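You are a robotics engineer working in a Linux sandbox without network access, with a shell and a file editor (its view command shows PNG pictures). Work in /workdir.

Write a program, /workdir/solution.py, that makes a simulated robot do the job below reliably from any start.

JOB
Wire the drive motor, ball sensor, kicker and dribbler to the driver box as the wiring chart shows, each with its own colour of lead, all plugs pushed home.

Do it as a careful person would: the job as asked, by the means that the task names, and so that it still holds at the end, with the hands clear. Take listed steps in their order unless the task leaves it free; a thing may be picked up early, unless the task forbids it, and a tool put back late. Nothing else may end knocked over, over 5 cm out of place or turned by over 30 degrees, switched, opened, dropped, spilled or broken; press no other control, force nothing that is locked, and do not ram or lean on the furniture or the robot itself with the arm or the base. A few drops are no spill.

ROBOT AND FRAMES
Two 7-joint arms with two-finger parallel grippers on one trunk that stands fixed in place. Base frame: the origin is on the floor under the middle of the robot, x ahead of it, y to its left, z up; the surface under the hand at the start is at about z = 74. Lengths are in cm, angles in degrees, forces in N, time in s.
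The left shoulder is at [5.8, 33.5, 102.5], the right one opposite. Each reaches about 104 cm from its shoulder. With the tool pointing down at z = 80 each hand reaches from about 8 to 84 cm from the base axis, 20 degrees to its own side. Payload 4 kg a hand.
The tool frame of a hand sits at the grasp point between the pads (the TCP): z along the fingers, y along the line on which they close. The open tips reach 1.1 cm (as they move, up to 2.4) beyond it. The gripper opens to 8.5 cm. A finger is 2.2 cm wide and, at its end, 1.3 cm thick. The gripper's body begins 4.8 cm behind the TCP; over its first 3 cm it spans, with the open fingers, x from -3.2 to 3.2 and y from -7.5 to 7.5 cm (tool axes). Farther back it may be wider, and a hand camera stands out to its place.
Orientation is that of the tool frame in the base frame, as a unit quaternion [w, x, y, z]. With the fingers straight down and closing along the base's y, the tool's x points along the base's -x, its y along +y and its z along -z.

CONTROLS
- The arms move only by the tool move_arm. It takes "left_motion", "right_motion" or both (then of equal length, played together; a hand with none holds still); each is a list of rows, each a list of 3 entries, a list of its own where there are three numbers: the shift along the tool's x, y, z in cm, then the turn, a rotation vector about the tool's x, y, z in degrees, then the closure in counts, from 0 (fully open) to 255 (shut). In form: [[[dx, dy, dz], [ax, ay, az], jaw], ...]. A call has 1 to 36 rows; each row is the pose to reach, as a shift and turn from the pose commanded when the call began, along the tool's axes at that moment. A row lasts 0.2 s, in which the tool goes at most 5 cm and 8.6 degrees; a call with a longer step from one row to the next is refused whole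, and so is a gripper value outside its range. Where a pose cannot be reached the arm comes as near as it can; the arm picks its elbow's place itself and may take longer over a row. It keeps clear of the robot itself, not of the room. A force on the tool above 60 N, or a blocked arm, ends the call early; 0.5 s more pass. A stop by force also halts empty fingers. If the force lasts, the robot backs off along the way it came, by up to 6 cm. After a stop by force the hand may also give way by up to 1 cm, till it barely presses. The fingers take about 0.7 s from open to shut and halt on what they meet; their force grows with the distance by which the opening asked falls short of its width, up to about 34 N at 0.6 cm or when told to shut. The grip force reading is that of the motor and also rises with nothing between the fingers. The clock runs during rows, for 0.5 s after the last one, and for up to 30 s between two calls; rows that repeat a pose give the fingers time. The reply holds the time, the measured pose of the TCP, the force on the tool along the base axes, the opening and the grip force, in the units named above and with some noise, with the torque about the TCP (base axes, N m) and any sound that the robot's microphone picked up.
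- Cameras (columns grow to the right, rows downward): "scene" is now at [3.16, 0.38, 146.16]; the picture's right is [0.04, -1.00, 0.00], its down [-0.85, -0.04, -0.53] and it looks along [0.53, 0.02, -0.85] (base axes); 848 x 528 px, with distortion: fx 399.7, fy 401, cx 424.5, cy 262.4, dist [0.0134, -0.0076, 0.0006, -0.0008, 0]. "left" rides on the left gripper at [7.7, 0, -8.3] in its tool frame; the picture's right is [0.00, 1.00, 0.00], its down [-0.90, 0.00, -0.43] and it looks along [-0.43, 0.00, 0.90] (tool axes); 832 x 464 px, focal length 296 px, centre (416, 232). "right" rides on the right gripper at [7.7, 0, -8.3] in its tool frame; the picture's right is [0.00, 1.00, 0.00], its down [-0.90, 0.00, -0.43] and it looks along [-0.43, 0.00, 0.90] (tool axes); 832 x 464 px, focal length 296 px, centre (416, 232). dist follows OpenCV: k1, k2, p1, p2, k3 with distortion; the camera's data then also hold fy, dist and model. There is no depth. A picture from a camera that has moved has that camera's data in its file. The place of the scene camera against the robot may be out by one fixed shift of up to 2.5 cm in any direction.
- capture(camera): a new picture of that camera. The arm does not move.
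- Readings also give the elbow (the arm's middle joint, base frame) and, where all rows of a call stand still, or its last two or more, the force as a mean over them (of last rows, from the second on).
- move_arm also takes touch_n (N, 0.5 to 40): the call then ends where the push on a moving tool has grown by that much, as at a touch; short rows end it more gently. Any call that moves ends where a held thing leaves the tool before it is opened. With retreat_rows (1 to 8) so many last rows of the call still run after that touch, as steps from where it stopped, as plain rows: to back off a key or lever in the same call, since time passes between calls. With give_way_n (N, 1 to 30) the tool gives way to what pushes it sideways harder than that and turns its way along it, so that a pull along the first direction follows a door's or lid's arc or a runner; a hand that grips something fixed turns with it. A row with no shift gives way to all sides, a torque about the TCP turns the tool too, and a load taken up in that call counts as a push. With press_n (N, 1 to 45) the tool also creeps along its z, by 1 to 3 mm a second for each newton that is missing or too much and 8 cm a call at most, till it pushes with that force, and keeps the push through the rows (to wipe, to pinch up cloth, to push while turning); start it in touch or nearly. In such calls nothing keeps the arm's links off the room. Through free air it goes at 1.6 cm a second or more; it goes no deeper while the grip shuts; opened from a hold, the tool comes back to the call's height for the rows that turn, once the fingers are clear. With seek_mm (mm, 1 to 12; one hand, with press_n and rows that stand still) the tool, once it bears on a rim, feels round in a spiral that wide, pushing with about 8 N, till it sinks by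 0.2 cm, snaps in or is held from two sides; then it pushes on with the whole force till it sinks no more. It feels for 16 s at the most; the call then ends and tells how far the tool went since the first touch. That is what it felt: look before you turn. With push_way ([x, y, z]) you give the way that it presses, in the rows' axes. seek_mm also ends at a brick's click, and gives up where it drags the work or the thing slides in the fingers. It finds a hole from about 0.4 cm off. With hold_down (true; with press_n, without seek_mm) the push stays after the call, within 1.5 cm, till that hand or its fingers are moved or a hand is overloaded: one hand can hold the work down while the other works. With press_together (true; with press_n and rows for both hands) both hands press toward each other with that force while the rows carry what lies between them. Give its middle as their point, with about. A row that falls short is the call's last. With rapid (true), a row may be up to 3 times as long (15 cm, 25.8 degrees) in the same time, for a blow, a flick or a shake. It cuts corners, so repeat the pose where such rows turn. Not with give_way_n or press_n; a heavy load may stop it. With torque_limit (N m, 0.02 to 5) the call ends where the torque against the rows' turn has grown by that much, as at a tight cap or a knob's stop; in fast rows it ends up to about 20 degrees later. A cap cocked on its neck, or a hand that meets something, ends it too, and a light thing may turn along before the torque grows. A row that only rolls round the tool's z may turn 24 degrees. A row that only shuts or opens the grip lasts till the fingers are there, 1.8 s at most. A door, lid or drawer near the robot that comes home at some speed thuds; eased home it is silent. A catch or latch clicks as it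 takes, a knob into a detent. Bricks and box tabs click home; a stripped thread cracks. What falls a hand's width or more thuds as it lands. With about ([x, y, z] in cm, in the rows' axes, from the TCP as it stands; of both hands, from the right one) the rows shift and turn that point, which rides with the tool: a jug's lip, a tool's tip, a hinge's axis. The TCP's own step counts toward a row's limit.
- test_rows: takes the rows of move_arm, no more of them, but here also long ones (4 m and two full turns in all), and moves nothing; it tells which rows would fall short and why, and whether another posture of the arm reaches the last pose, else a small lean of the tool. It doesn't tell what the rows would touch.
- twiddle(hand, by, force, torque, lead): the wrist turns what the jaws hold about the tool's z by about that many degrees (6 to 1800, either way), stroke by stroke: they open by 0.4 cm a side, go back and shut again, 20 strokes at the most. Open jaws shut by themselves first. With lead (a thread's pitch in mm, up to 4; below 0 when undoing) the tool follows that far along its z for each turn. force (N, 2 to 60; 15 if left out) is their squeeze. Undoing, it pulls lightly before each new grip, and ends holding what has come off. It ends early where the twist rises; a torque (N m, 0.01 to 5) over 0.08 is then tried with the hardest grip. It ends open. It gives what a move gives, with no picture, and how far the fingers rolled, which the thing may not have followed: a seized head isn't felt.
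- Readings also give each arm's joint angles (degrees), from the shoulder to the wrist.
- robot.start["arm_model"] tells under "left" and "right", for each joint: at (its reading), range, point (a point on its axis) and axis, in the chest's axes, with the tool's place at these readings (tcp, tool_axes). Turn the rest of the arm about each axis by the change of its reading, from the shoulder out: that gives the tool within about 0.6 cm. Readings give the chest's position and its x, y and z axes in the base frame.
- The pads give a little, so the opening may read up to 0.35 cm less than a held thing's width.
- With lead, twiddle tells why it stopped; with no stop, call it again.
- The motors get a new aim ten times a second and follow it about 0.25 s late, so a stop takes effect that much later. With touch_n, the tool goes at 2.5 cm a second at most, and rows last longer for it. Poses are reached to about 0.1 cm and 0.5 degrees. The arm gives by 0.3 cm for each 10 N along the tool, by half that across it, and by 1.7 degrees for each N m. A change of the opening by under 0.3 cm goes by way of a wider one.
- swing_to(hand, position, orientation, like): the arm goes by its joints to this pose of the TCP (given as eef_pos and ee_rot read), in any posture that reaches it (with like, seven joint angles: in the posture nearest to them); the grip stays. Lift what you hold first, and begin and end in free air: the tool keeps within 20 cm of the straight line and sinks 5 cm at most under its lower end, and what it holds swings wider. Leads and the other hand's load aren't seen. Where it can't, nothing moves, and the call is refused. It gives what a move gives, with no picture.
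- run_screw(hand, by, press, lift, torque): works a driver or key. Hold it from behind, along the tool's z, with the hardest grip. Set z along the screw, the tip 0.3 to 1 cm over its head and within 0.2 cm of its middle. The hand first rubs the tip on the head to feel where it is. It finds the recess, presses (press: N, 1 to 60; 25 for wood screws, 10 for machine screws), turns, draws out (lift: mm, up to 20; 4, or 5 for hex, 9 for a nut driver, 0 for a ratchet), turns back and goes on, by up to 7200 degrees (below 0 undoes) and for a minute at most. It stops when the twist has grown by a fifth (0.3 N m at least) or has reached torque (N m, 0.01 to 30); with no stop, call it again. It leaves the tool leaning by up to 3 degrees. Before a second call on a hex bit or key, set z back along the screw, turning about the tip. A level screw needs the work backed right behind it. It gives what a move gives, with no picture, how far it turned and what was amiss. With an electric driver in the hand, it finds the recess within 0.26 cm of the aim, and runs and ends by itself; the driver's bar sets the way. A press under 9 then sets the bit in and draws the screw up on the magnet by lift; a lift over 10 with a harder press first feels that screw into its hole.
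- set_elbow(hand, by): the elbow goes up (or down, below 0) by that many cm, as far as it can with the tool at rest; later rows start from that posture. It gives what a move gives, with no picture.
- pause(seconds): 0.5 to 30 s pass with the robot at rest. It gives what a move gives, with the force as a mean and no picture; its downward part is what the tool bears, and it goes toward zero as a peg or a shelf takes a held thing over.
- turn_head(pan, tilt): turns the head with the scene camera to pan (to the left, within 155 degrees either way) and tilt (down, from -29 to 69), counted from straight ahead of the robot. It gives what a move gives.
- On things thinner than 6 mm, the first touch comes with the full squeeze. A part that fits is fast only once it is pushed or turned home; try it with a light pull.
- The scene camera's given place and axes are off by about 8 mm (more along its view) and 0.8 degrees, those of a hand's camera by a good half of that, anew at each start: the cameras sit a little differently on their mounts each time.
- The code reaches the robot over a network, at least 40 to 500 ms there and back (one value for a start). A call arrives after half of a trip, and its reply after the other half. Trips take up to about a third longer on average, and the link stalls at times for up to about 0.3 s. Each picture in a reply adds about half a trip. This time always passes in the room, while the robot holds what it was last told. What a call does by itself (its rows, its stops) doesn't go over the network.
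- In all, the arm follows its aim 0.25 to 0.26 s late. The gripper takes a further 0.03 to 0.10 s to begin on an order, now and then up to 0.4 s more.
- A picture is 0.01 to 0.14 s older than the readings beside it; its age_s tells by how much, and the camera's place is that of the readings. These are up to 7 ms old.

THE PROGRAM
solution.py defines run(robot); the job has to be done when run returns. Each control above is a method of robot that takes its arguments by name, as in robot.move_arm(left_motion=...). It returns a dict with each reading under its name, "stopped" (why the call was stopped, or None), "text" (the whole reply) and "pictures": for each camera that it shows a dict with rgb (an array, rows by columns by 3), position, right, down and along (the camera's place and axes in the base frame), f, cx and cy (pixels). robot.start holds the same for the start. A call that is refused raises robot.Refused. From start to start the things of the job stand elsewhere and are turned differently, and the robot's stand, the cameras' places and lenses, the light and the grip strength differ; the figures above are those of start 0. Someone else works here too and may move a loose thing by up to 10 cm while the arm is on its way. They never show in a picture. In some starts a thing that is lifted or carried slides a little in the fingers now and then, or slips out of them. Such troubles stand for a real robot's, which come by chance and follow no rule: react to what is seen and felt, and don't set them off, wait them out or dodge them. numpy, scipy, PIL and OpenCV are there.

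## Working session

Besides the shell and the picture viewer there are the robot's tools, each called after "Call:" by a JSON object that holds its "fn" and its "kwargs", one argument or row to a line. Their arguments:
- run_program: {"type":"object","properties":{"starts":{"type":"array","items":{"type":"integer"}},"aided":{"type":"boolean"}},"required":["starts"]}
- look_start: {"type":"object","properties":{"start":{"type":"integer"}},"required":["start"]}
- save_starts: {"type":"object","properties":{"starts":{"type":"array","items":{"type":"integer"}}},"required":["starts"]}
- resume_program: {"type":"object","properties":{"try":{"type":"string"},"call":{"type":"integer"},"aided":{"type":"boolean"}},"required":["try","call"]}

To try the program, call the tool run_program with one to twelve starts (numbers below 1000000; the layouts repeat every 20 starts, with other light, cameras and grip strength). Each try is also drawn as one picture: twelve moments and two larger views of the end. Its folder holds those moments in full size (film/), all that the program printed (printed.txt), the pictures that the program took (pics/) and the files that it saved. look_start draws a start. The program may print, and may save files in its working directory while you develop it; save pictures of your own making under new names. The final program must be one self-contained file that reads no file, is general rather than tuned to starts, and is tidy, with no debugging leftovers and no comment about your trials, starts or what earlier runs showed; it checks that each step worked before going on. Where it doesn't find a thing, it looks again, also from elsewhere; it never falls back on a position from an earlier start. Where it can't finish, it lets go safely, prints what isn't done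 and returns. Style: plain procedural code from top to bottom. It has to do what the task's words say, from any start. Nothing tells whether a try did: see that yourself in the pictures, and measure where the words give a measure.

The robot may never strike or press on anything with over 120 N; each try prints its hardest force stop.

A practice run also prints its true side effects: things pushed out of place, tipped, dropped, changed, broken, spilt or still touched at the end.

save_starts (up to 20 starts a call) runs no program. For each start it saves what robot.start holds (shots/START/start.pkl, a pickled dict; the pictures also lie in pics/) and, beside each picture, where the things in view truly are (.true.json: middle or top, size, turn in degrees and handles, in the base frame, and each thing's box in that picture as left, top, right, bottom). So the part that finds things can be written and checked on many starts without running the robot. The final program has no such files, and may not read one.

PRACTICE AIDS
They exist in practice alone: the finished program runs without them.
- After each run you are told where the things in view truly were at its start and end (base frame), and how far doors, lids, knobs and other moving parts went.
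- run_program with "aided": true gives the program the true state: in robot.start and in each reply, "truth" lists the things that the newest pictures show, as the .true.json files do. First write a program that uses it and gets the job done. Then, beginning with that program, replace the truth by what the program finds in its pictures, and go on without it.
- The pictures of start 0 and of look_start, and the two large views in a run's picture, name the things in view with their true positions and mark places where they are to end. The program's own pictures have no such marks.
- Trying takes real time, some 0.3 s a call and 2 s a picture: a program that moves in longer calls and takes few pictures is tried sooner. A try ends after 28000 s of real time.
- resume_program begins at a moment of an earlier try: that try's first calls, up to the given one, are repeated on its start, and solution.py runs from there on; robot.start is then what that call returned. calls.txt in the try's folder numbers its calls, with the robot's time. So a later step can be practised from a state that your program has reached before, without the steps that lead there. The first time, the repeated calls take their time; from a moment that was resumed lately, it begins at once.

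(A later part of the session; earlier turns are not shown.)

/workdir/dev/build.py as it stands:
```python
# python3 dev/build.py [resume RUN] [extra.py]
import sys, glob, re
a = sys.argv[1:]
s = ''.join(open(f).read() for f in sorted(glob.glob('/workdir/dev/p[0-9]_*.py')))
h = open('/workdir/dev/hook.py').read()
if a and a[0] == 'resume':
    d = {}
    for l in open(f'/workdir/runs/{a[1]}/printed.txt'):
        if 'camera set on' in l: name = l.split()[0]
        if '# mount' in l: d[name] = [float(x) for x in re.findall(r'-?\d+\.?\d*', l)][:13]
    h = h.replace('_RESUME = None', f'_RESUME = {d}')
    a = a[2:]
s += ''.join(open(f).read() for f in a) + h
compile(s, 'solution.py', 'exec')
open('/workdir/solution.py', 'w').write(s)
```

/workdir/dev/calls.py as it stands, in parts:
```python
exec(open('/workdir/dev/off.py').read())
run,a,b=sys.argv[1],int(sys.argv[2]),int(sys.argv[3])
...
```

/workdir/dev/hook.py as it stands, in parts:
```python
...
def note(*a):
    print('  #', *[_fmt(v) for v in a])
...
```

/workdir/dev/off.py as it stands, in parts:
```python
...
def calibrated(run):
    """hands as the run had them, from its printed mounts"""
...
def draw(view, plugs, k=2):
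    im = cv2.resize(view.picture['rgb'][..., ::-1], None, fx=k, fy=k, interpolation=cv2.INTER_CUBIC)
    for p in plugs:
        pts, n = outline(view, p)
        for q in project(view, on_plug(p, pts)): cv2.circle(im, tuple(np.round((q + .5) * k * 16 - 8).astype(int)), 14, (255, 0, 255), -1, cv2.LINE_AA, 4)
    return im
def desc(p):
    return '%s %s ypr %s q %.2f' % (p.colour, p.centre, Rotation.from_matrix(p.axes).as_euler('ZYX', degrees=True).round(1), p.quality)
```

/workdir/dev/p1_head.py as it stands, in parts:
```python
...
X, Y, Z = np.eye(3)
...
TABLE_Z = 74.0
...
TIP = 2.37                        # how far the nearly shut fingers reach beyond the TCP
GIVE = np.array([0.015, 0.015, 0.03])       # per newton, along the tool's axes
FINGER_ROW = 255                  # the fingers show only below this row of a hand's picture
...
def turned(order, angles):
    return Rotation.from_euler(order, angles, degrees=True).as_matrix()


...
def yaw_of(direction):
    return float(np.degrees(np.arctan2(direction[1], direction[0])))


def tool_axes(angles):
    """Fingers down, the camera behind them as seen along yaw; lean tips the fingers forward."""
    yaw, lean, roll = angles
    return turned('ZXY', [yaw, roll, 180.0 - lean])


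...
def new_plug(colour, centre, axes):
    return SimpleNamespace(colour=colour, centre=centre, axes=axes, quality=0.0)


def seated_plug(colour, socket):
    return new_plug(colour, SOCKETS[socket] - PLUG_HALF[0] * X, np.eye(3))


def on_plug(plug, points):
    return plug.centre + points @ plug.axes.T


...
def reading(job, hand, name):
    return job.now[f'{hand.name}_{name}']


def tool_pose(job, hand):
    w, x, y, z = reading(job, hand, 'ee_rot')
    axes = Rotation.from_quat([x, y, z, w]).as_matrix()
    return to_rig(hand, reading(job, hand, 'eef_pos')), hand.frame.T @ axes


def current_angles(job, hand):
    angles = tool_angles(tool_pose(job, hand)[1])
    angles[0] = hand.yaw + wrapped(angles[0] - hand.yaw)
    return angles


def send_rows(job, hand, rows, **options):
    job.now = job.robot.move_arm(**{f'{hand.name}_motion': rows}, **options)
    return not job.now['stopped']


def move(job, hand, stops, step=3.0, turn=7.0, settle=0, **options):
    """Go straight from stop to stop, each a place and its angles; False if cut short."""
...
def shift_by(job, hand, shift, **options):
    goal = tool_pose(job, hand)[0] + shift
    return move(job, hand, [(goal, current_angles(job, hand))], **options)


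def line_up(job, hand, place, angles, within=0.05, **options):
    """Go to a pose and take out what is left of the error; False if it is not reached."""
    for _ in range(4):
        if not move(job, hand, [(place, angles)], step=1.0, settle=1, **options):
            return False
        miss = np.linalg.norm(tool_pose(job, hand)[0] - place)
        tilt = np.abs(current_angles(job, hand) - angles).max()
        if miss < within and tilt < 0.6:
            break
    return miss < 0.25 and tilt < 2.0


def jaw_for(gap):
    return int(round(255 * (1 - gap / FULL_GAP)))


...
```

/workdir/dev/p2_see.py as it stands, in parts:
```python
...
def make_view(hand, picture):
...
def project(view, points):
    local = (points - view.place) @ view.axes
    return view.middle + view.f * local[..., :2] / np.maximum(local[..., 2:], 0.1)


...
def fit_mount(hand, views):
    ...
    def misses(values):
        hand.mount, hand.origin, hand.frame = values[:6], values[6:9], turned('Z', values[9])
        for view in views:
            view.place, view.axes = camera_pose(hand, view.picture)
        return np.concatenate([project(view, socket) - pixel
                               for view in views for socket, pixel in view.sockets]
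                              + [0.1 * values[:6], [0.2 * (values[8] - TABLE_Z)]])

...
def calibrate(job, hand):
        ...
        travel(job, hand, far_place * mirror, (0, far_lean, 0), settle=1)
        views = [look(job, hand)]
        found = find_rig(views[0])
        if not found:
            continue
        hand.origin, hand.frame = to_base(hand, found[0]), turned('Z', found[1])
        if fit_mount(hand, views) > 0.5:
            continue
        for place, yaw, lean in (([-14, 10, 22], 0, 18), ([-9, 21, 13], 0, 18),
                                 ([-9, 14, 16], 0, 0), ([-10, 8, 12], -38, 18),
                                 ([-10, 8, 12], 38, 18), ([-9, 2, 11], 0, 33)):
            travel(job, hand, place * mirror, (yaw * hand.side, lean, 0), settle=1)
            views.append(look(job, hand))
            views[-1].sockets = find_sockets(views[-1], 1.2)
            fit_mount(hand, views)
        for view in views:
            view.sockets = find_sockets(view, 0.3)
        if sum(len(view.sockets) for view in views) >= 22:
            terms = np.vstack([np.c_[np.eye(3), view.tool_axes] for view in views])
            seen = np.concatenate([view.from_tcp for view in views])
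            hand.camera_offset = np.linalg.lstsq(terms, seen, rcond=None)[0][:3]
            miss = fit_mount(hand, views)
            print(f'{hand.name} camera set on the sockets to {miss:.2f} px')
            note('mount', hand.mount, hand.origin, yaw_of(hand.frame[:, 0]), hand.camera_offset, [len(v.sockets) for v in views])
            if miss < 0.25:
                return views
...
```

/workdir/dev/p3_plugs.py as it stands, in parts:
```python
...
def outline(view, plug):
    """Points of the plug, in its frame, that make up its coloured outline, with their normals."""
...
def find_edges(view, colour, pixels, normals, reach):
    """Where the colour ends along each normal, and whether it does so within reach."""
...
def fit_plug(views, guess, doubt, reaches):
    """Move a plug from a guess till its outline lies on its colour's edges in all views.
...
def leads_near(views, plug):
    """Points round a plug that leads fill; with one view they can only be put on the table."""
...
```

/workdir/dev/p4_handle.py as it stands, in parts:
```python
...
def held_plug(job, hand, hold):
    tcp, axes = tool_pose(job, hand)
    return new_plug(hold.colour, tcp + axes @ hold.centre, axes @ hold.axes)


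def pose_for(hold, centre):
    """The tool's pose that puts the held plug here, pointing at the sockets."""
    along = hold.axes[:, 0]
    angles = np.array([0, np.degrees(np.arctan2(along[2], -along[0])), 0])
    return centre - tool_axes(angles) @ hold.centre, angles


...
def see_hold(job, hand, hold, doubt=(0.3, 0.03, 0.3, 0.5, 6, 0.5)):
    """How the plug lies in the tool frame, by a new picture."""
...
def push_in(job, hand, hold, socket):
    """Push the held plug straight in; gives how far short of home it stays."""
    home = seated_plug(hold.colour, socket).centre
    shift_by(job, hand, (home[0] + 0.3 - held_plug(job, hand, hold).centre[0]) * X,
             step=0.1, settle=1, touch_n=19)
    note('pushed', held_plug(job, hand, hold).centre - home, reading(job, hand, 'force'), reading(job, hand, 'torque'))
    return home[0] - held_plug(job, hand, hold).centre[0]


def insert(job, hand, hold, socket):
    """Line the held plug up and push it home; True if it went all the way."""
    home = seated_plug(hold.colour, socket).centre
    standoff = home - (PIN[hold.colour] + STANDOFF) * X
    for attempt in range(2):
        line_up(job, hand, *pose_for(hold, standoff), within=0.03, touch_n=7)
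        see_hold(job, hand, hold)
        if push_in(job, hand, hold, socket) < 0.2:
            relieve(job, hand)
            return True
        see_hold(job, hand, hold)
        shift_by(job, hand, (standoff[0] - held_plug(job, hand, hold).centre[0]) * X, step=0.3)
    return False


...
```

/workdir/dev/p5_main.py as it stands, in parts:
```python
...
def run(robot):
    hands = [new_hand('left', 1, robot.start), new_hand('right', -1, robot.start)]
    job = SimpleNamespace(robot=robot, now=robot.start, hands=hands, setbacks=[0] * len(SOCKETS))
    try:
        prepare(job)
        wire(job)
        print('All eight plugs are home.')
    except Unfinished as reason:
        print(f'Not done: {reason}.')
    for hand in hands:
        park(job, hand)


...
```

```bash
cd /workdir && python3 - <<'EOF'
s=open('dev/p1_head.py').read()
a=s.index('def line_up'); b=s.index('def jaw_for')
s=s[:a]+'''def line_up(job, hand, place, angles, **options):
    """Go to a pose and take out most of what is left of the error; False if cut short."""
    goal, goal_angles = place, angles
    for _ in range(3):
        if not move(job, hand, [(goal, goal_angles)], step=1.0, settle=1, **options):
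            return False
        now, now_angles = tool_pose(job, hand)[0], current_angles(job, hand)
        if np.linalg.norm(now - place) < 0.1 and np.abs(now_angles - angles).max() < 0.6:
            break
        goal, goal_angles = (now + place) / 2, (now_angles + angles) / 2
    return True


'''+s[b:]
s=s.replace("GIVE = np.array([0.015, 0.015, 0.03])       # per newton, along the tool's axes","GIVE = 0.045                      # how far the hand gives for each newton")
open('dev/p1_head.py','w').write(s)
s=open('dev/p4_handle.py').read()
s=s.replace("home[0] + 0.3 -","home[0] + 0.85 -").replace("within=0.03, ","")
open('dev/p4_handle.py','w').write(s)
s=open('dev/p2_see.py').read()
s=s.replace("+ [0.1 * values[:6], [0.2 * (values[8] - TABLE_Z)]])","+ [0.2 * values[:6], [0.3 * (values[8] - TABLE_Z)]])")
s=s.replace('''(([-14, 10, 22], 0, 18), ([-9, 21, 13], 0, 18),
                                 ([-9, 14, 16], 0, 0), ([-10, 8, 12], -38, 18),
                                 ([-10, 8, 12], 38, 18), ([-9, 2, 11], 0, 33))''','''(([-14, 12, 22], -18, 18), ([-9, 20, 14], 15, 18),
                                 ([-9, 14, 16], 0, 0), ([-10, 8, 12], -38, 18),
                                 ([-10, 8, 12], 38, 18), ([-9, 2, 11], 0, 33))''')
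s=s.replace("if sum(len(view.sockets) for view in views) >= 22:","if min(len(view.sockets) for view in views) >= 3:")
open('dev/p2_see.py','w').write(s)
EOF
cat > /tmp/x1.py <<'EOF'

def wire(job):
    hand=job.hands[0]; hand.jaw=255
    hold=new_plug('red',np.array([-0.27,0,1.94]),tool_axes((0,2.98,0)).T)
    home=seated_plug('red',0).centre; standoff=home-1.6*X
    def st(tag): note(tag, held_plug(job,hand,hold).centre-home, current_angles(job,hand), job.now.get('left_mean force',reading(job,hand,'force')))
    for dy,dz in ((0.15,0),(0.25,0),(0.35,0),(0.45,0),(-0.25,0),(-0.35,0),(0,0.15),(0,0.25),(0,0.35),(0,0.45),(0,-0.15),(0,-0.25),(0,-0.35),(0,-0.45)):
        line_up(job,hand,*pose_for(hold,standoff+[0,dy,dz]),touch_n=7); st('at')
        shift_by(job,hand,1.5*X,step=0.1,settle=2,touch_n=19); st('   pushed')
        shift_by(job,hand,-1.5*X,step=0.3)
    see_hold(job,hand,hold)
    line_up(job,hand,*pose_for(hold,standoff+[0,0.4,0.3]),touch_n=7); st('at')
    shift_by(job,hand,1.0*X,step=0.1,settle=2,touch_n=3); st('touch')
    axes=tool_pose(job,hand)[1]
    send_rows(job,hand,[[[0,0,0],[0,0,0],255]]*3,press_n=16,seek_mm=6,push_way=(X@axes).tolist()); st('seek'); print(job.now['text'])
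    see_hold(job,hand,hold)
    shift_by(job,hand,0.2*X,step=0.1,settle=2,touch_n=8); st('more')
    for k in range(14):
        shift_by(job,hand,-0.15*X,step=0.1,settle=2); st('pull')
    raise SystemExit
EOF
sed -i 's/raise SystemExit/job.hands=[]; raise Unfinished("x")/' /tmp/x1.py; sed -i 's/    for hand in hands:\n        park/XX/' dev/p5_main.py; python3 - <<'EOF'
s=open('/workdir/dev/p5_main.py').read()
s=s.replace("    for hand in hands:\n        park","    for hand in job.hands:\n        park")
open('/workdir/dev/p5_main.py','w').write(s)
EOF
python3 dev/build.py resume 009_start0 /tmp/x1.py
```

```text
(no output)
```

Call:
{"fn": "resume_program", "kwargs": {
  "try": "runs/009_start0",
  "call": 131
}}

```text
start 0: the program ran to its end; ended at 401 s after 69 calls; force stops 0; side effects: tr red lead b is still touched; picture: runs/010_start0/film.png
truly, at the start (base frame, cm): red lead middle [32.9, 18.1, 74.3]; red plug middle [31.0, 5.3, 74.7], turned 102.0 degrees; red plug middle [36.2, 5.6, 74.7], turned 50.0 degrees; yellow lead middle [39.9, -27.3, 74.4]; yellow plug middle [41.5, -14.2, 74.7], turned -110.0 degrees; yellow plug middle [46.5, -15.8, 74.7], turned 178.0 degrees; blue lead middle [45.1, 20.0, 74.3]; blue plug middle [46.4, 7.1, 74.7], turned -179.0 degrees; blue plug middle [51.4, 8.6, 74.7], turned 164.0 degrees; green lead middle [40.6, -13.1, 74.3]; green plug middle [40.4, -0.1, 74.7], turned 121.0 degrees; green plug middle [45.5, -1.1, 74.7], turned 90.0 degrees; wiring chart middle [74.7, -3.2, 87.3], turned -88.0 degrees
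truly, at the end (base frame, cm): red lead middle [33.8, 24.0, 75.2]; red plug middle [31.1, 5.5, 74.7], turned 145.0 degrees; red plug middle [50.6, 30.0, 78.3], turned 13.0 degrees; yellow lead middle [39.9, -27.3, 74.4]; yellow plug middle [41.5, -14.2, 74.7], turned -110.0 degrees; yellow plug middle [46.5, -15.8, 74.7], turned 178.0 degrees; blue lead middle [45.1, 20.0, 74.3]; blue plug middle [46.4, 7.1, 74.7], turned -179.0 degrees; blue plug middle [51.4, 8.6, 74.7], turned 164.0 degrees; green lead middle [40.6, -13.1, 74.3]; green plug middle [40.4, -0.1, 74.7], turned 121.0 degrees; green plug middle [45.5, -1.1, 74.7], turned 90.0 degrees; glue gun middle [81.0, 46.0, 75.8], turned -80.0 degrees; wiring chart middle [74.7, -3.2, 87.3], turned -88.0 degrees
.09, 0.23] [-0.7, -0.6, -0.1]
  # stopped 53 stopped in row 3 (left hand): it sank and bears again, or is held from two sides; the commanded pose is now th
  # 53 heard: snap
  # seek [0.06, 0.06, 0.04] [-0.54, 0.92, -0.34] [-7.66, -0.47, 0.92]
time: 378.0
left_eef_pos: [52.28, 30.06, 80.17]
left_ee_rot: [0.008, 0.004, 1.0, -0.003]
left_force: [-1.1, 0.6, -1.2]
left_mean force: [-7.66, -0.47, 0.92]
left_torque: [0.01, -0.01, -0.03]
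left_finger_gap: 1.42
left_finger_force: 33.6
left_joint angles: [-31.8, 56.1, -61.2, 101.3, -122.3, -59.1, -51.3]
left_elbow: [35.33, 52.08, 126.26]
right_eef_pos: [40.0, -49.97, 110.01]
right_ee_rot: [0.0, -0.002, 1.0, 0.0]
right_force: [0.2, 0.7, 0.1]
right_mean force: [0.15, -0.06, 0.04]
right_torque: [-0.01, -0.01, 0.01]
right_finger_gap: 8.45
right_finger_force: 0.0
right_joint angles: [-78.5, 36.2, -94.8, 84.9, -143.6, -96.9, -12.2]
right_elbow: [9.75, -56.89, 136.8]
left joints allow a turn about the tool's z of: [240.0, -160.0]
the left tool went since the first touch: [0.95, -0.29, -0.21]
chest position: [0.0, 0.01, 102.46]
chest axes: [[1.0, -0.0001, -0.0001], [0.0001, 1.0, 0.0], [0.0001, 0.0, 1.0]]
head pan, tilt: [2.5, 58.0]
heard: snap
stopped in row 3 (left hand): it sank and bears again, or is held from two sides; the commanded pose is now the measured one
  # pic 1 call 54
  # hold [-0.41, -0.05, 2.17] 2.65 0.98 was [-0.27, 0.0, 1.94] 2.98
  # more [0.06, 0.06, 0.04] [-0.54, 0.57, -0.34] [-7.07, -0.04, 3.5]
  # pull [0.06, 0.05, 0.04] [-0.54, 0.57, -0.46] [-4.59, -0.29, 1.02]
  # pull [0.06, 0.05, 0.03] [-0.54, 0.8, -0.46] [-0.57, 0.13, -0.36]
  # pull [0.06, 0.05, 0.04] [-0.66, 1.15, -0.45] [3.97, -1.35, -1.5]
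  # pull [0.05, 0.05, 0.03] [-0.66, 1.26, -0.45] [8.62, -1.47, -2.51]
  # pull [-0.08, 0.03, 0.03] [-0.66, 1.38, -0.45] [8.71, -1.18, -2.77]
  # pull [-0.11, 0.03, 0.02] [-0.66, 1.49, -0.45] [8.85, -1.34, -1.27]
  # pull [-0.26, 0.05, 0.06] [-0.43, 1.38, -0.34] [8.76, -0.64, -3.09]
  # 63 heard: pop
  # pull [-0.91, 0.05, 0.06] [-0.66, 0.8, -0.45] [-0.41, -0.72, 0.54]
  # pull [-1.12, 0.11, 0.03] [-0.54, 0.8, -0.46] [-0.2, 0.2, 0.07]
  # pull [-1.24, 0.1, 0.04] [-0.54, 0.8, -0.46] [-0.07, -0.09, -0.16]
  # pull [-1.4, 0.09, 0.02] [-0.54, 0.8, -0.46] [0.2, 0.13, -0.2]
  # pull [-1.48, 0.07, 0.01] [-0.54, 0.8, -0.46] [0.06, 0.07, 0.22]
  # pull [-1.65, 0.06, -0.01] [-0.54, 0.8, -0.46] [-0.31, 0.05, -0.17]
  # pull [-1.84, 0.06, -0.01] [-0.54, 0.8, -0.46] [-0.14, -0.02, 0.03]
Not done: x.
  # wall 212 cpu 2
```

```bash
cd /workdir && head -36 runs/010_start0/printed.txt | cut -c1-150
```

```text
  # at [-1.66, 0.11, 0.04] [0.27, 2.98, 0.11] [-0.4, -0.3, -1.1]
  #    pushed [-0.49, 0.03, -0.03] [0.15, 2.64, 0.11] [-7.09, -0.06, 1.87]
  # at [-1.61, 0.2, -0.07] [-0.19, 3.21, 0.0] [0.1, 0.2, 0.9]
  #    pushed [-0.55, 0.05, -0.03] [-0.43, 2.75, -0.11] [-6.85, -3.23, 1.86]
  # at [-1.58, 0.33, 0.01] [0.38, 2.75, -0.01] [-0.1, -0.5, 0.8]
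  #    pushed [-0.48, 0.04, -0.02] [-0.08, 2.18, -0.23] [-8.08, -3.68, 2.51]
  # at [-1.56, 0.39, 0.04] [-0.19, 2.64, 0.0] [-0.5, 0.0, 0.2]
  #    pushed [-0.85, 0.43, 0.0] [-0.31, 2.06, 0.12] [-14.68, -0.02, 2.1]
  # at [-1.63, -0.3, 0.05] [-0.19, 3.09, 0.0] [-1.0, 0.8, -0.4]
  #    pushed [-0.51, 0.02, -0.02] [0.16, 2.75, 0.34] [-6.95, 3.84, 2.1]
  # at [-1.64, -0.37, -0.1] [-0.08, 2.64, 0.0] [0.4, 0.2, -0.6]
  #    pushed [-0.54, -0.01, -0.03] [0.73, 2.75, 0.32] [-7.1, 4.56, 1.87]
  # at [-1.56, -0.05, 0.09] [-0.08, 3.09, 0.0] [-0.7, -0.4, -0.7]
  #    pushed [-0.44, 0.05, 0.0] [-0.19, 2.29, 0.23] [-9.78, 1.7, 2.36]
  # at [-1.61, 0.05, 0.2] [-0.08, 2.75, 0.0] [0.6, -0.5, -0.4]
  #    pushed [-0.56, 0.02, 0.04] [-0.08, 1.95, 0.11] [-5.96, 0.9, -3.57]
  # at [-1.56, 0.05, 0.37] [-0.08, 2.86, 0.0] [-0.6, -0.6, 0.1]
  #    pushed [-0.52, -0.0, 0.07] [0.38, 2.52, 0.1] [-6.74, 1.56, -4.0]
  # at [-1.6, 0.0, 0.46] [-0.08, 2.86, 0.0] [0.4, 0.4, 1.4]
  #    pushed [-0.55, 0.04, 0.15] [-0.19, 2.06, 0.0] [-5.19, -0.32, -4.07]
  # at [-1.63, 0.02, -0.19] [-0.19, 2.86, 0.0] [0.0, 0.4, 0.1]
  #    pushed [-0.71, -0.01, -0.04] [-0.19, 2.18, 0.12] [-12.05, 0.76, 5.75]
  # at [-1.62, -0.06, -0.24] [-0.08, 2.86, 0.0] [-0.1, -0.3, 0.5]
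  #    pushed [-0.44, 0.02, 0.04] [-0.07, 2.64, 0.23] [-8.65, 1.62, 6.29]
  # at [-1.65, -0.05, -0.39] [0.04, 2.86, 0.23] [0.8, -0.7, 0.0]
  #    pushed [-0.71, 0.06, -0.14] [-0.19, 2.52, 0.35] [-11.34, -0.02, 3.91]
  # at [-1.62, -0.05, -0.45] [0.03, 3.09, -0.23] [0.1, -1.1, -0.4]
  #    pushed [-0.86, -0.02, -0.61] [-0.2, 2.06, -0.23] [-15.41, -0.08, 2.94]
  # pic 0 call 48
  # hold [-0.36, 0.0, 2.14] 3.95 1.0 was [-0.27, 0.0, 1.94] 2.98
  # at [-1.65, 0.45, 0.28] [0.04, 3.09, 0.34] [0.4, 1.2, 0.0]
  # stopped 52 stopped in row 10 (left hand): the force on the tool changed by as much as was asked; the commanded pose now l
  # touch [-0.88, 0.36, 0.27] [-0.07, 3.09, 0.23] [-0.7, -0.6, -0.1]
  # stopped 53 stopped in row 3 (left hand): it sank and bears again, or is held from two sides; the commanded pose is now th
  # 53 heard: snap
  # seek [0.06, 0.06, 0.04] [-0.54, 0.92, -0.34] [-7.66, -0.47, 0.92]
```

```bash
cd /workdir && cat >> dev/off.py <<'EOF'
def closeups(run):
    """(pic index of second view, plug) for each 'closer' note"""
    import re
    out = []; k = None
    for l in open(f'runs/{run}/printed.txt'):
        if '# pic' in l: k = int(l.split()[2])
        if '# closer' in l:
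            v = [float(x) for x in re.findall(r'-?\d+\.?\d*', l)]
            p = new_plug(l.split()[2], np.array(v[:3]), turned('ZYX', v[3:6])); p.quality = v[6]
            out.append((k, p))
    return out
def crop(im, c, w, h):
    im = cv2.copyMakeBorder(im, h, h, w, w, cv2.BORDER_CONSTANT)
    x, y = int(c[0]) + w - w // 2, int(c[1]) + h - h // 2
    return im[y:y + h, x:x + w]
def grid(ims, cols, out='v/a.png'):
    ims = list(ims)
    while len(ims) % cols: ims.append(ims[-1] * 0)
    cv2.imwrite(out, np.vstack([np.hstack(ims[i:i + cols]) for i in range(0, len(ims), cols)]))
EOF
cat > /tmp/t8.py <<'EOF'
exec(open('/workdir/dev/off.py').read())
run=sys.argv[1]
hands,log,pics=calibrated(run)
ims=[]
for k,p in closeups(run)[int(sys.argv[2]):int(sys.argv[3])]:
    vs=[make_view(hands[pics[i].cam],pics[i].pic) for i in (k-1,k)]
    pts=leads_near(vs,p)
    for v in vs:
        im=draw(v,[p],3); ims.append(crop(im,project(v,p.centre)*3,420,420))
    loc=(pts-p.centre*[1,1,0])@turned('Z',yaw_of(p.axes[:,0]))
    a=np.full((420,420,3),255,np.uint8); b=a.copy()
    for q in loc[np.argsort(loc[:,2])]:
        col=(int(255-q[2]*40),0,int(q[2]*40))
        cv2.circle(a,(int(210+q[1]*35),int(210+q[0]*35)),3,col,-1); 
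        if abs(q[0]+.3)<1.6: cv2.circle(b,(int(210+q[1]*35),int(400-q[2]*35)),3,col,-1)
    cv2.rectangle(a,(186,161),(234,259),(0,160,0)); cv2.rectangle(b,(186,351),(234,400),(0,160,0)); cv2.putText(a,str(k),(5,20),0,.7,0)
    ims+=[a,b]
grid(ims,4)
EOF
python3 /tmp/t8.py 009_start0 3 7
```

```text
(no output)
```

View /workdir/v/a.png

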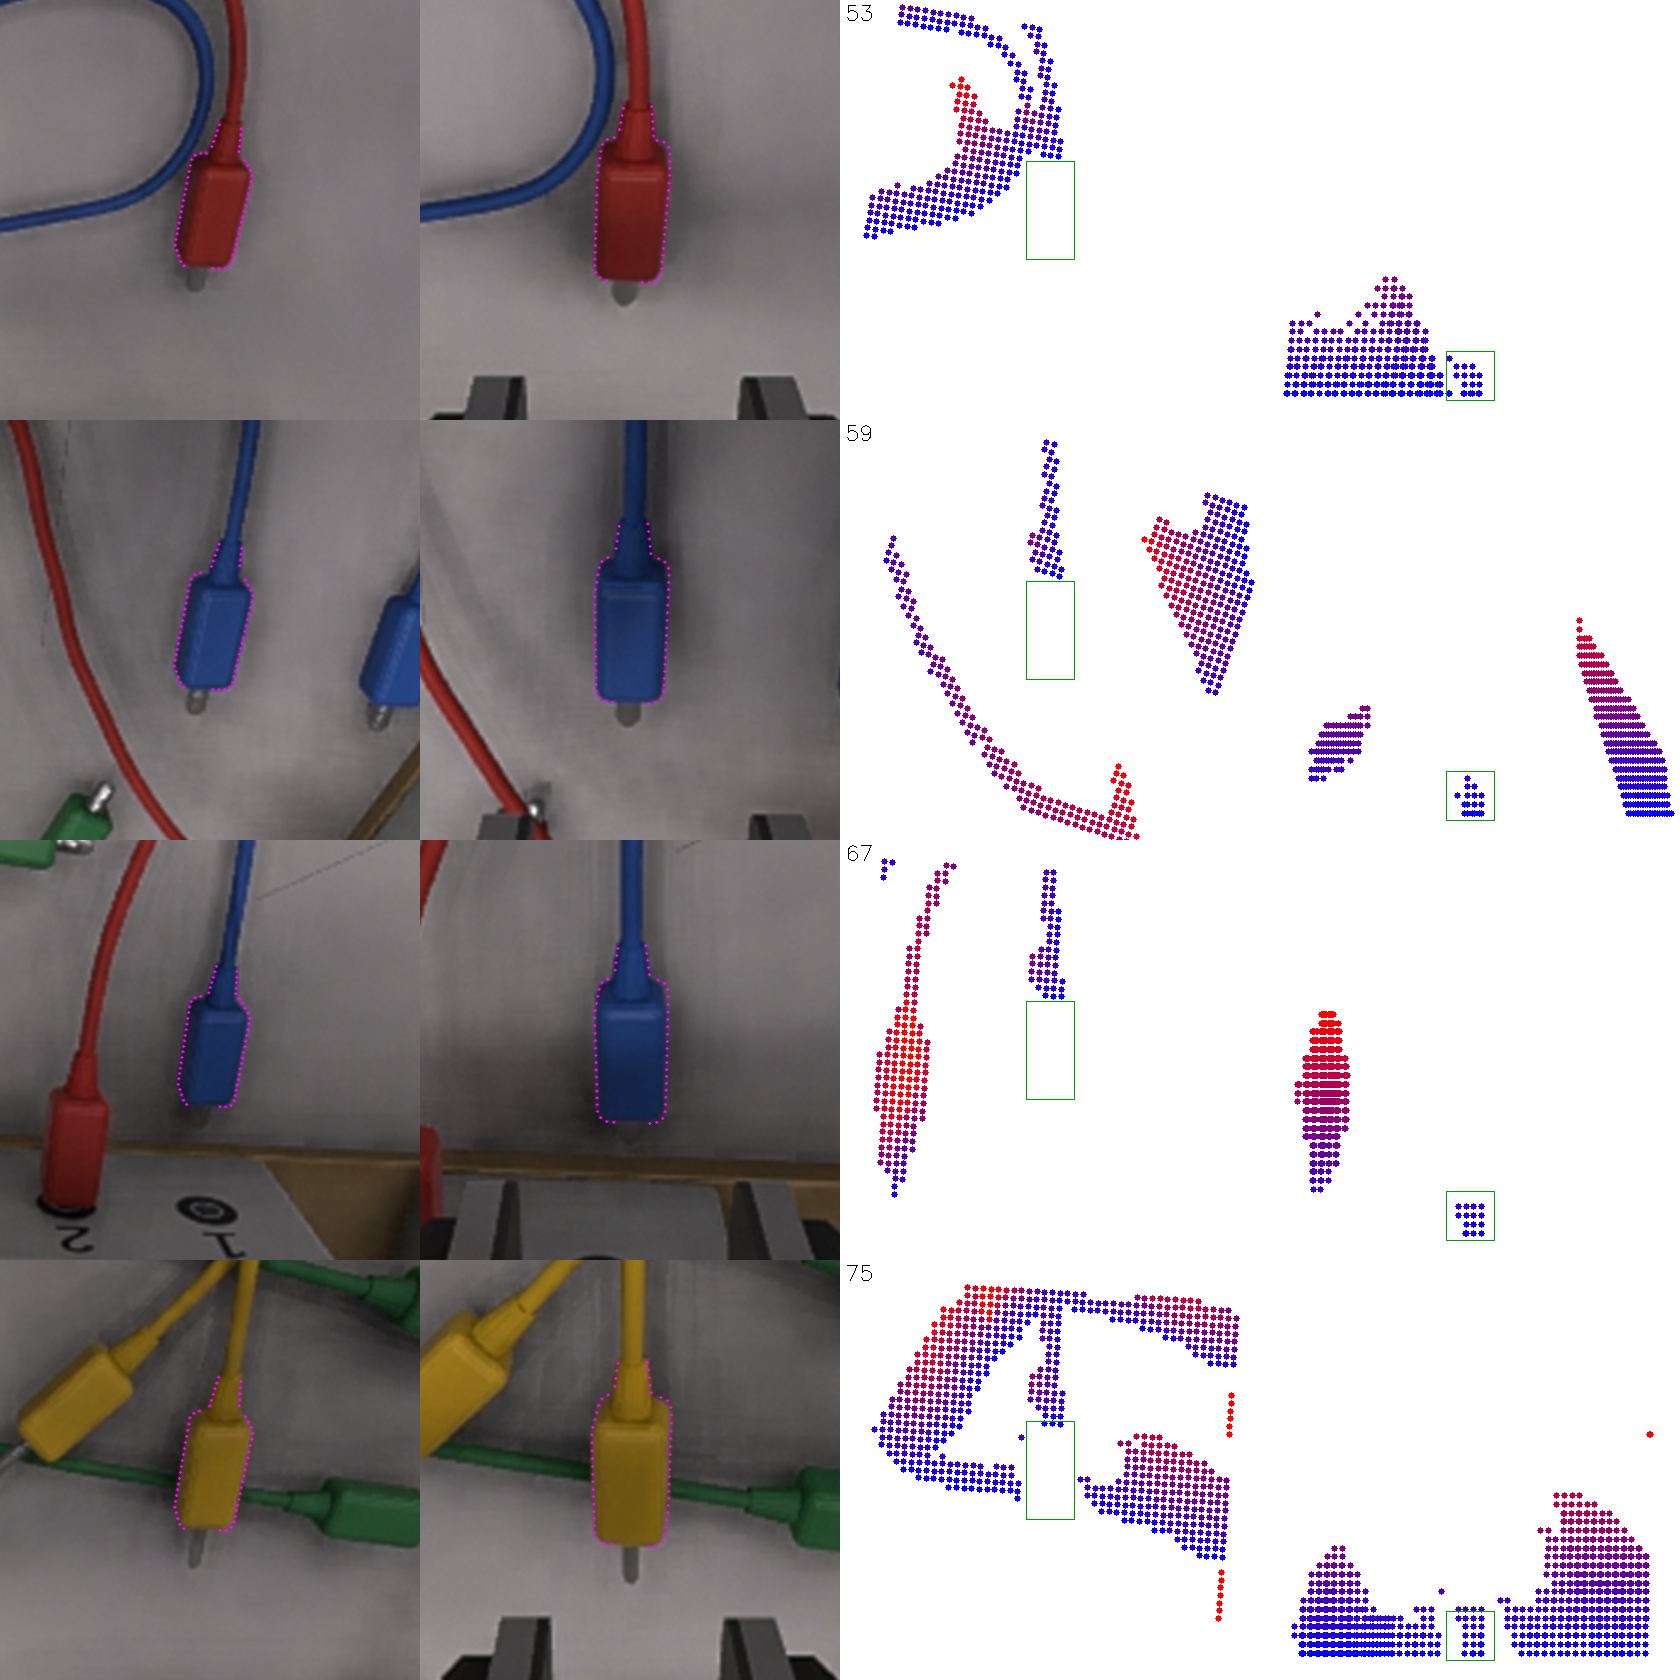

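```bash
cd /workdir && cat > /tmp/t9.py <<'EOF'
exec(open('/workdir/dev/off.py').read())
hands,log,pics=calibrated('009_start0')
cs=[c for i,c in enumerate(closeups('009_start0')) if i in (0,1,2,3,4)]
V=[[make_view(hands[pics[i].cam],pics[i].pic) for i in (k-1,k)] for k,p in cs]
import matplotlib; matplotlib.use('Agg'); import matplotlib.pyplot as plt
fig,ax=plt.subplots(2,5,figsize=(18,10))
for j,((k,p),vs) in enumerate(zip(cs,V)):
    g=new_plug(p.colour,np.r_[p.centre[:2],0.76],turned('Z',yaw_of(p.axes[:,0])))
    q=fit_plug(vs,g,(.5,.5,.3,.01,.01,5),(.3,.15,.1)); print(desc(q))
    for i,v in enumerate(vs):
        pts,n=outline(v,q); px=project(v,on_plug(q,pts)); e,f=find_edges(v,q.colour,px,n,3)
        d=((e-px)*n).sum(1)
        ax[i,j].plot(*px.T,'k.'); ax[i,j].plot(*(px+5*d[:,None]*n)[f].T,'r.'); ax[i,j].axis('equal'); ax[i,j].invert_yaxis()
plt.tight_layout(); plt.savefig('v/a.png',dpi=80)
EOF
python3 /tmp/t9.py 2>&1 | tail
```

```text
Traceback (most recent call last):
  File "/tmp/t9.py", line 5, in <module>
    import matplotlib; matplotlib.use('Agg'); import matplotlib.pyplot as plt
    ^^^^^^^^^^^^^^^^^
ModuleNotFoundError: No module named 'matplotlib'
```

```bash
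cd /workdir; ls; ls dev runs; wc -l dev/*.py; cat dev/p1_head.py
```

```text
dev
pics
runs
shots
solution.py
start0
v
dev:
base.py
build.py
cal.py
cal2.py
calls.py
col.py
hook.py
kin.py
mont.py
off.py
p1_head.py
p2_see.py
p3_plugs.py
p4_handle.py
p5_main.py
plugdim.py
rigdim.py
t_main.py
vis.py

runs:
002_start0
003_start0
004_start0
005_start0
006_start0
007_start13
007_start3
008_start13
008_start17
008_start3
008_start9
009_start0
010_start0
   47 dev/base.py
   15 dev/build.py
   69 dev/cal.py
   19 dev/cal2.py
   11 dev/calls.py
   30 dev/col.py
   50 dev/hook.py
   27 dev/kin.py
   19 dev/mont.py
   58 dev/off.py
  316 dev/p1_head.py
  271 dev/p2_see.py
  136 dev/p3_plugs.py
  235 dev/p4_handle.py
   76 dev/p5_main.py
   20 dev/plugdim.py
   22 dev/rigdim.py
   16 dev/t_main.py
   23 dev/vis.py
 1460 total
"""Wire the test rig's four devices to its driver box as the wiring chart shows.

Lengths are in cm, angles in degrees. Once the rig is found, places are given in its frame: the
origin lies on the table under the middle of the row of sockets, x points into the sockets, y to
the left and z up. A plug's frame sits in the middle of its body, with x towards its pin.
"""
from functools import lru_cache
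from itertools import permutations, product
from types import SimpleNamespace

import cv2
import numpy as np
from scipy import ndimage
from scipy.optimize import least_squares
from scipy.sparse.csgraph import dijkstra
from scipy.spatial import ConvexHull
from scipy.spatial.distance import cdist
from scipy.spatial.transform import Rotation

X, Y, Z = np.eye(3)

# The robot.
TABLE_Z = 74.0
SHOULDER = np.array([5.8, 33.5, 102.5])
UPPER_ARM, FOREARM, WRIST_TO_TCP = 42.1, 31.5, 31.0
JOINT_LIMITS = np.array([175, 126, 175, 145, 175, 117, 175])
ELBOW_OUT = 55.0                  # how far the elbow is kept swung outwards from the top
CAMERA_IN_TOOL = np.array([7.9, 0.0, -9.3])
TIP = 2.37                        # how far the nearly shut fingers reach beyond the TCP
GIVE = 0.045                      # how far the hand gives for each newton
FINGER_ROW = 255                  # the fingers show only below this row of a hand's picture
FULL_GAP = 8.53
PARK = (40, 50, 110)
FLIPPING_PLACES = ((38, 32, 110), (34, 44, 110), (42, 24, 112), PARK)

# The rig, and the blocks (lowest x, least and greatest |y|, top) that the hand stays out of.
SOCKETS = np.array([[0.0, y, 4.25] for y in (30.0, 17.0, 5.4, 1.8, -1.8, -5.4, -17.0, -30.0)])
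DEVICES, PORTS = (0, 1, 6, 7), (2, 3, 4, 5)
SOCKET_RADIUS = 0.75
RIG_BLOCKS = ((-0.7, 0, 35.8, 1.05), (0.0, 0, 34.5, 7.0), (1.4, 12, 34.5, 10.5),
              (2.2, 12, 34.5, 13.0), (4.4, 0, 12, 9.0), (8.0, 0, 45, 27.0))

# The leads: hue, least saturation and length of the pin for each colour.
HUE = {'red': 2.0, 'yellow': 46.0, 'blue': 221.0, 'green': 135.0}
LEAST_SATURATION = {'red': 0.33, 'yellow': 0.35, 'blue': 0.33, 'green': 0.25}
PIN = {'red': 1.0, 'yellow': 1.4, 'blue': 1.0, 'green': 1.0}
PLUG_HALF = np.array([1.4, 0.7, 0.7])
PLUG_ROUNDING = 0.25
RELIEF_END = -2.4
CABLE_RADIUS = 0.19
CARRY_HEIGHT = 6.5
STANDOFF = 0.6                    # between pin and socket before the push


class Unfinished(Exception):
    """The job cannot be carried on."""


# ---------------------------------------------------------------- geometry

def turned(order, angles):
    return Rotation.from_euler(order, angles, degrees=True).as_matrix()


def unit(vector):
    return vector / np.linalg.norm(vector)


def wrapped(angle):
    return (angle + 180.0) % 360.0 - 180.0


def heading(yaw):
    return np.array([np.cos(np.radians(yaw)), np.sin(np.radians(yaw)), 0.0])


def yaw_of(direction):
    return float(np.degrees(np.arctan2(direction[1], direction[0])))


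def tool_axes(angles):
    """Fingers down, the camera behind them as seen along yaw; lean tips the fingers forward."""
    yaw, lean, roll = angles
    return turned('ZXY', [yaw, roll, 180.0 - lean])


def tool_angles(axes):
    yaw, roll, pitch = Rotation.from_matrix(axes @ turned('Y', 180)).as_euler('ZXY', degrees=True)
    return np.array([yaw, -pitch, roll])


def ball(radius, count=60):
    height = np.linspace(-1, 1, count)
    angle = np.arange(count) * np.pi * (3 - np.sqrt(5))
    width = np.sqrt(1 - height ** 2)
    return radius * np.c_[height, width * np.cos(angle), width * np.sin(angle)]


def ring(x, radius, count=16):
    angle = np.arange(count) * 2 * np.pi / count
    return np.c_[np.full(count, x), radius * np.cos(angle), radius * np.sin(angle)]


@lru_cache
def plug_parts(colour):
    """Points on the convex parts of a plug: body, strain relief, start of the cable and pin."""
    corners = np.array(list(product((-1, 1), repeat=3))) * (PLUG_HALF - PLUG_ROUNDING)
    return ((corners[:, None] + ball(PLUG_ROUNDING)).reshape(-1, 3),
            np.r_[ring(-PLUG_HALF[0], 0.38), ring(RELIEF_END, 0.26)],
            np.r_[ring(RELIEF_END, CABLE_RADIUS), ring(RELIEF_END - 1, CABLE_RADIUS)],
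            np.r_[ring(PLUG_HALF[0], 0.28), ring(PLUG_HALF[0] + PIN[colour], 0.2)])


def new_plug(colour, centre, axes):
    return SimpleNamespace(colour=colour, centre=centre, axes=axes, quality=0.0)


def seated_plug(colour, socket):
    return new_plug(colour, SOCKETS[socket] - PLUG_HALF[0] * X, np.eye(3))


def on_plug(plug, points):
    return plug.centre + points @ plug.axes.T


# ---------------------------------------------------------------- moving

def new_hand(name, side, start):
    return SimpleNamespace(name=name, side=side, jaw=0, yaw=0.0, parked=False,
                           flipped=start[f'{name}_joint angles'][5] < 0, origin=TABLE_Z * Z,
                           frame=np.eye(3), mount=np.zeros(6), camera_offset=np.zeros(3))


def to_rig(hand, point):
    return (np.asarray(point, float) - hand.origin) @ hand.frame


def to_base(hand, point):
    return hand.origin + hand.frame @ point


def reading(job, hand, name):
    return job.now[f'{hand.name}_{name}']


def tool_pose(job, hand):
    w, x, y, z = reading(job, hand, 'ee_rot')
    axes = Rotation.from_quat([x, y, z, w]).as_matrix()
    return to_rig(hand, reading(job, hand, 'eef_pos')), hand.frame.T @ axes


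def current_angles(job, hand):
    angles = tool_angles(tool_pose(job, hand)[1])
    angles[0] = hand.yaw + wrapped(angles[0] - hand.yaw)
    return angles


def send_rows(job, hand, rows, **options):
    job.now = job.robot.move_arm(**{f'{hand.name}_motion': rows}, **options)
    return not job.now['stopped']


def move(job, hand, stops, step=3.0, turn=7.0, settle=0, **options):
    """Go straight from stop to stop, each a place and its angles; False if cut short."""
    place, angles = tool_pose(job, hand)[0], current_angles(job, hand)
    path = []
    for goal, goal_angles in stops:
        shift, change = np.asarray(goal) - place, np.asarray(goal_angles) - angles
        count = int(np.ceil(max(np.linalg.norm(shift) / step, np.linalg.norm(change) / turn, 1)))
        path += [(place + shift * k / count, angles + change * k / count)
                 for k in range(1, count + 1)]
        place, angles = path[-1]
    path += path[-1:] * settle
    while path:
        start, axes = tool_pose(job, hand)
        start_yaw, rows = current_angles(job, hand)[0], []
        while path and len(rows) < 36 and abs(path[0][1][0] - start_yaw) < 150:
            place, angles = path.pop(0)
            rotation = Rotation.from_matrix(axes.T @ tool_axes(angles)).as_rotvec(degrees=True)
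            rows.append([((place - start) @ axes).tolist(), rotation.tolist(), hand.jaw])
        hand.yaw = (start_yaw + angles[0]) / 2
        if not send_rows(job, hand, rows, **options):
            return False
        if np.linalg.norm(tool_pose(job, hand)[0] - place) > 1.5:
            return False
    return True


def shift_by(job, hand, shift, **options):
    goal = tool_pose(job, hand)[0] + shift
    return move(job, hand, [(goal, current_angles(job, hand))], **options)


def line_up(job, hand, place, angles, **options):
    """Go to a pose and take out most of what is left of the error; False if cut short."""
    goal, goal_angles = place, angles
    for _ in range(3):
        if not move(job, hand, [(goal, goal_angles)], step=1.0, settle=1, **options):
            return False
        now, now_angles = tool_pose(job, hand)[0], current_angles(job, hand)
        if np.linalg.norm(now - place) < 0.1 and np.abs(now_angles - angles).max() < 0.6:
            break
        goal, goal_angles = (now + place) / 2, (now_angles + angles) / 2
    return True


def jaw_for(gap):
    return int(round(255 * (1 - gap / FULL_GAP)))


def set_gap(job, hand, gap):
    hand.jaw = jaw_for(gap)
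    send_rows(job, hand, [[[0, 0, 0], [0, 0, 0], hand.jaw]] * 3)
    return reading(job, hand, 'finger_gap')


def elbow_circle(hand, place, axes):
    """From the shoulder, mirrored to the left arm: the wrist, and the elbow by its swing."""
    wrist = to_base(hand, place - WRIST_TO_TCP * axes[:, 2]) * [1, hand.side, 1] - SHOULDER
    reach, line = np.linalg.norm(wrist), unit(wrist)
    along = min((reach ** 2 + UPPER_ARM ** 2 - FOREARM ** 2) / (2 * reach), UPPER_ARM - 0.01)
    top = unit(Z - line * line[2]) * np.sqrt(UPPER_ARM ** 2 - along ** 2)
    return wrist, along * line, np.array([top, np.cross(top, line)])


def posture(hand, place, angles, flipped):
    """The joint angles that give this pose with the elbow out and the wrist flipped or not."""
    wrist, middle, spokes = elbow_circle(hand, place, tool_axes(angles))
    elbow = middle + heading(ELBOW_OUT)[:2] @ spokes
    upper, fore = unit(elbow), unit(wrist - elbow)
    hinge = unit(np.cross(upper, fore))
    mirror = np.diag([1, hand.side, 1])
    tool = mirror @ hand.frame @ tool_axes(angles) @ mirror @ turned('Z', 180)
    frames = [np.c_[np.cross(hinge, upper), hinge, upper],
              np.c_[np.cross(hinge, fore), hinge, fore].T @ tool]
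    first, last = Rotation.from_matrix(frames).as_euler('ZYZ', degrees=True)
    if flipped:
        last = wrapped(last * [1, -1, 1] + [180, 0, 180])
    return np.r_[first * [-1, 1, 1], np.degrees(np.arccos(upper @ fore)), last]


def joint_room(hand, poses, flipped):
    """The least distance of any joint from its end along these poses."""
    joints = np.unwrap([posture(hand, *pose, flipped) for pose in poses], period=360, axis=0)
    return min((JOINT_LIMITS - np.abs(joints)).min(), joints[:, 3].min() - 15)


def ease_elbow(job, hand):
    _, middle, spokes = elbow_circle(hand, *tool_pose(job, hand))
    elbow = reading(job, hand, 'elbow') * np.array([1, hand.side, 1]) - SHOULDER - middle
    swing = yaw_of(spokes @ elbow)
    if swing > 3 and abs(swing - ELBOW_OUT) > 14:
        by = (heading(ELBOW_OUT)[:2] @ spokes - elbow)[2]
        try:
            job.now = job.robot.set_elbow(hand=hand.name, by=float(by))
        except job.robot.Refused:
            print(f'the {hand.name} elbow stays where it is')


def travel(job, hand, place, angles, **options):
    """A long straight move, made in stages so that the elbow stays out."""
    start, start_angles = tool_pose(job, hand)[0], current_angles(job, hand)
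    shift, change = np.asarray(place) - start, np.asarray(angles) - start_angles
    count = int(np.ceil(max(np.linalg.norm(shift) / 24, np.linalg.norm(change) / 100, 0.1)))
    for stage in np.arange(1, count + 1) / count:
        stop = start + stage * shift, start_angles + stage * change
        if not move(job, hand, [stop], **options):
            return False
        ease_elbow(job, hand)
    return True


def rise(job, hand, height):
    """Bring the hand straight up, and out from over the rig."""
    place, angles = tool_pose(job, hand)[0], current_angles(job, hand)
    if place[2] < height - 1:
        above = np.array([place[0], place[1], height])
        upright = (angles[0], 0, 0)
        move(job, hand, [(above, angles), ([min(above[0], -8), above[1], height], upright)])


def set_wrist(job, hand, flipped, places):
    """Swing the arm, out at its side, into the posture with the wrist flipped or not."""
    for place in places:
        place = to_rig(hand, np.array(place) * [1, hand.side, 1])
        travel(job, hand, place, (0, 0, 0), step=4.0)
        for state in dict.fromkeys((hand.flipped, flipped)):
            try:
                job.now = job.robot.swing_to(
                    hand=hand.name, position=to_base(hand, place).tolist(),
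                    orientation=[0.0, 0.0, 1.0, 0.0],
                    like=posture(hand, place, (0, 0, 0), state).tolist())
            except job.robot.Refused:
                continue
        hand.yaw, hand.flipped = 0.0, reading(job, hand, 'joint angles')[5] < 0
        if hand.flipped == flipped:
            return


def park(job, hand):
    if not hand.parked:
        rise(job, hand, 24)
        hand.jaw = 0
        set_wrist(job, hand, hand.flipped, [PARK])
        hand.parked = True


def take_over(job, hand, flipped=None):
    """Make this hand the working one, with the other out of the way."""
    for other in job.hands:
        if other is not hand:
            park(job, other)
    if flipped is not None and flipped != hand.flipped:
        rise(job, hand, 24)
        set_wrist(job, hand, flipped, FLIPPING_PLACES)
    hand.parked = False
```

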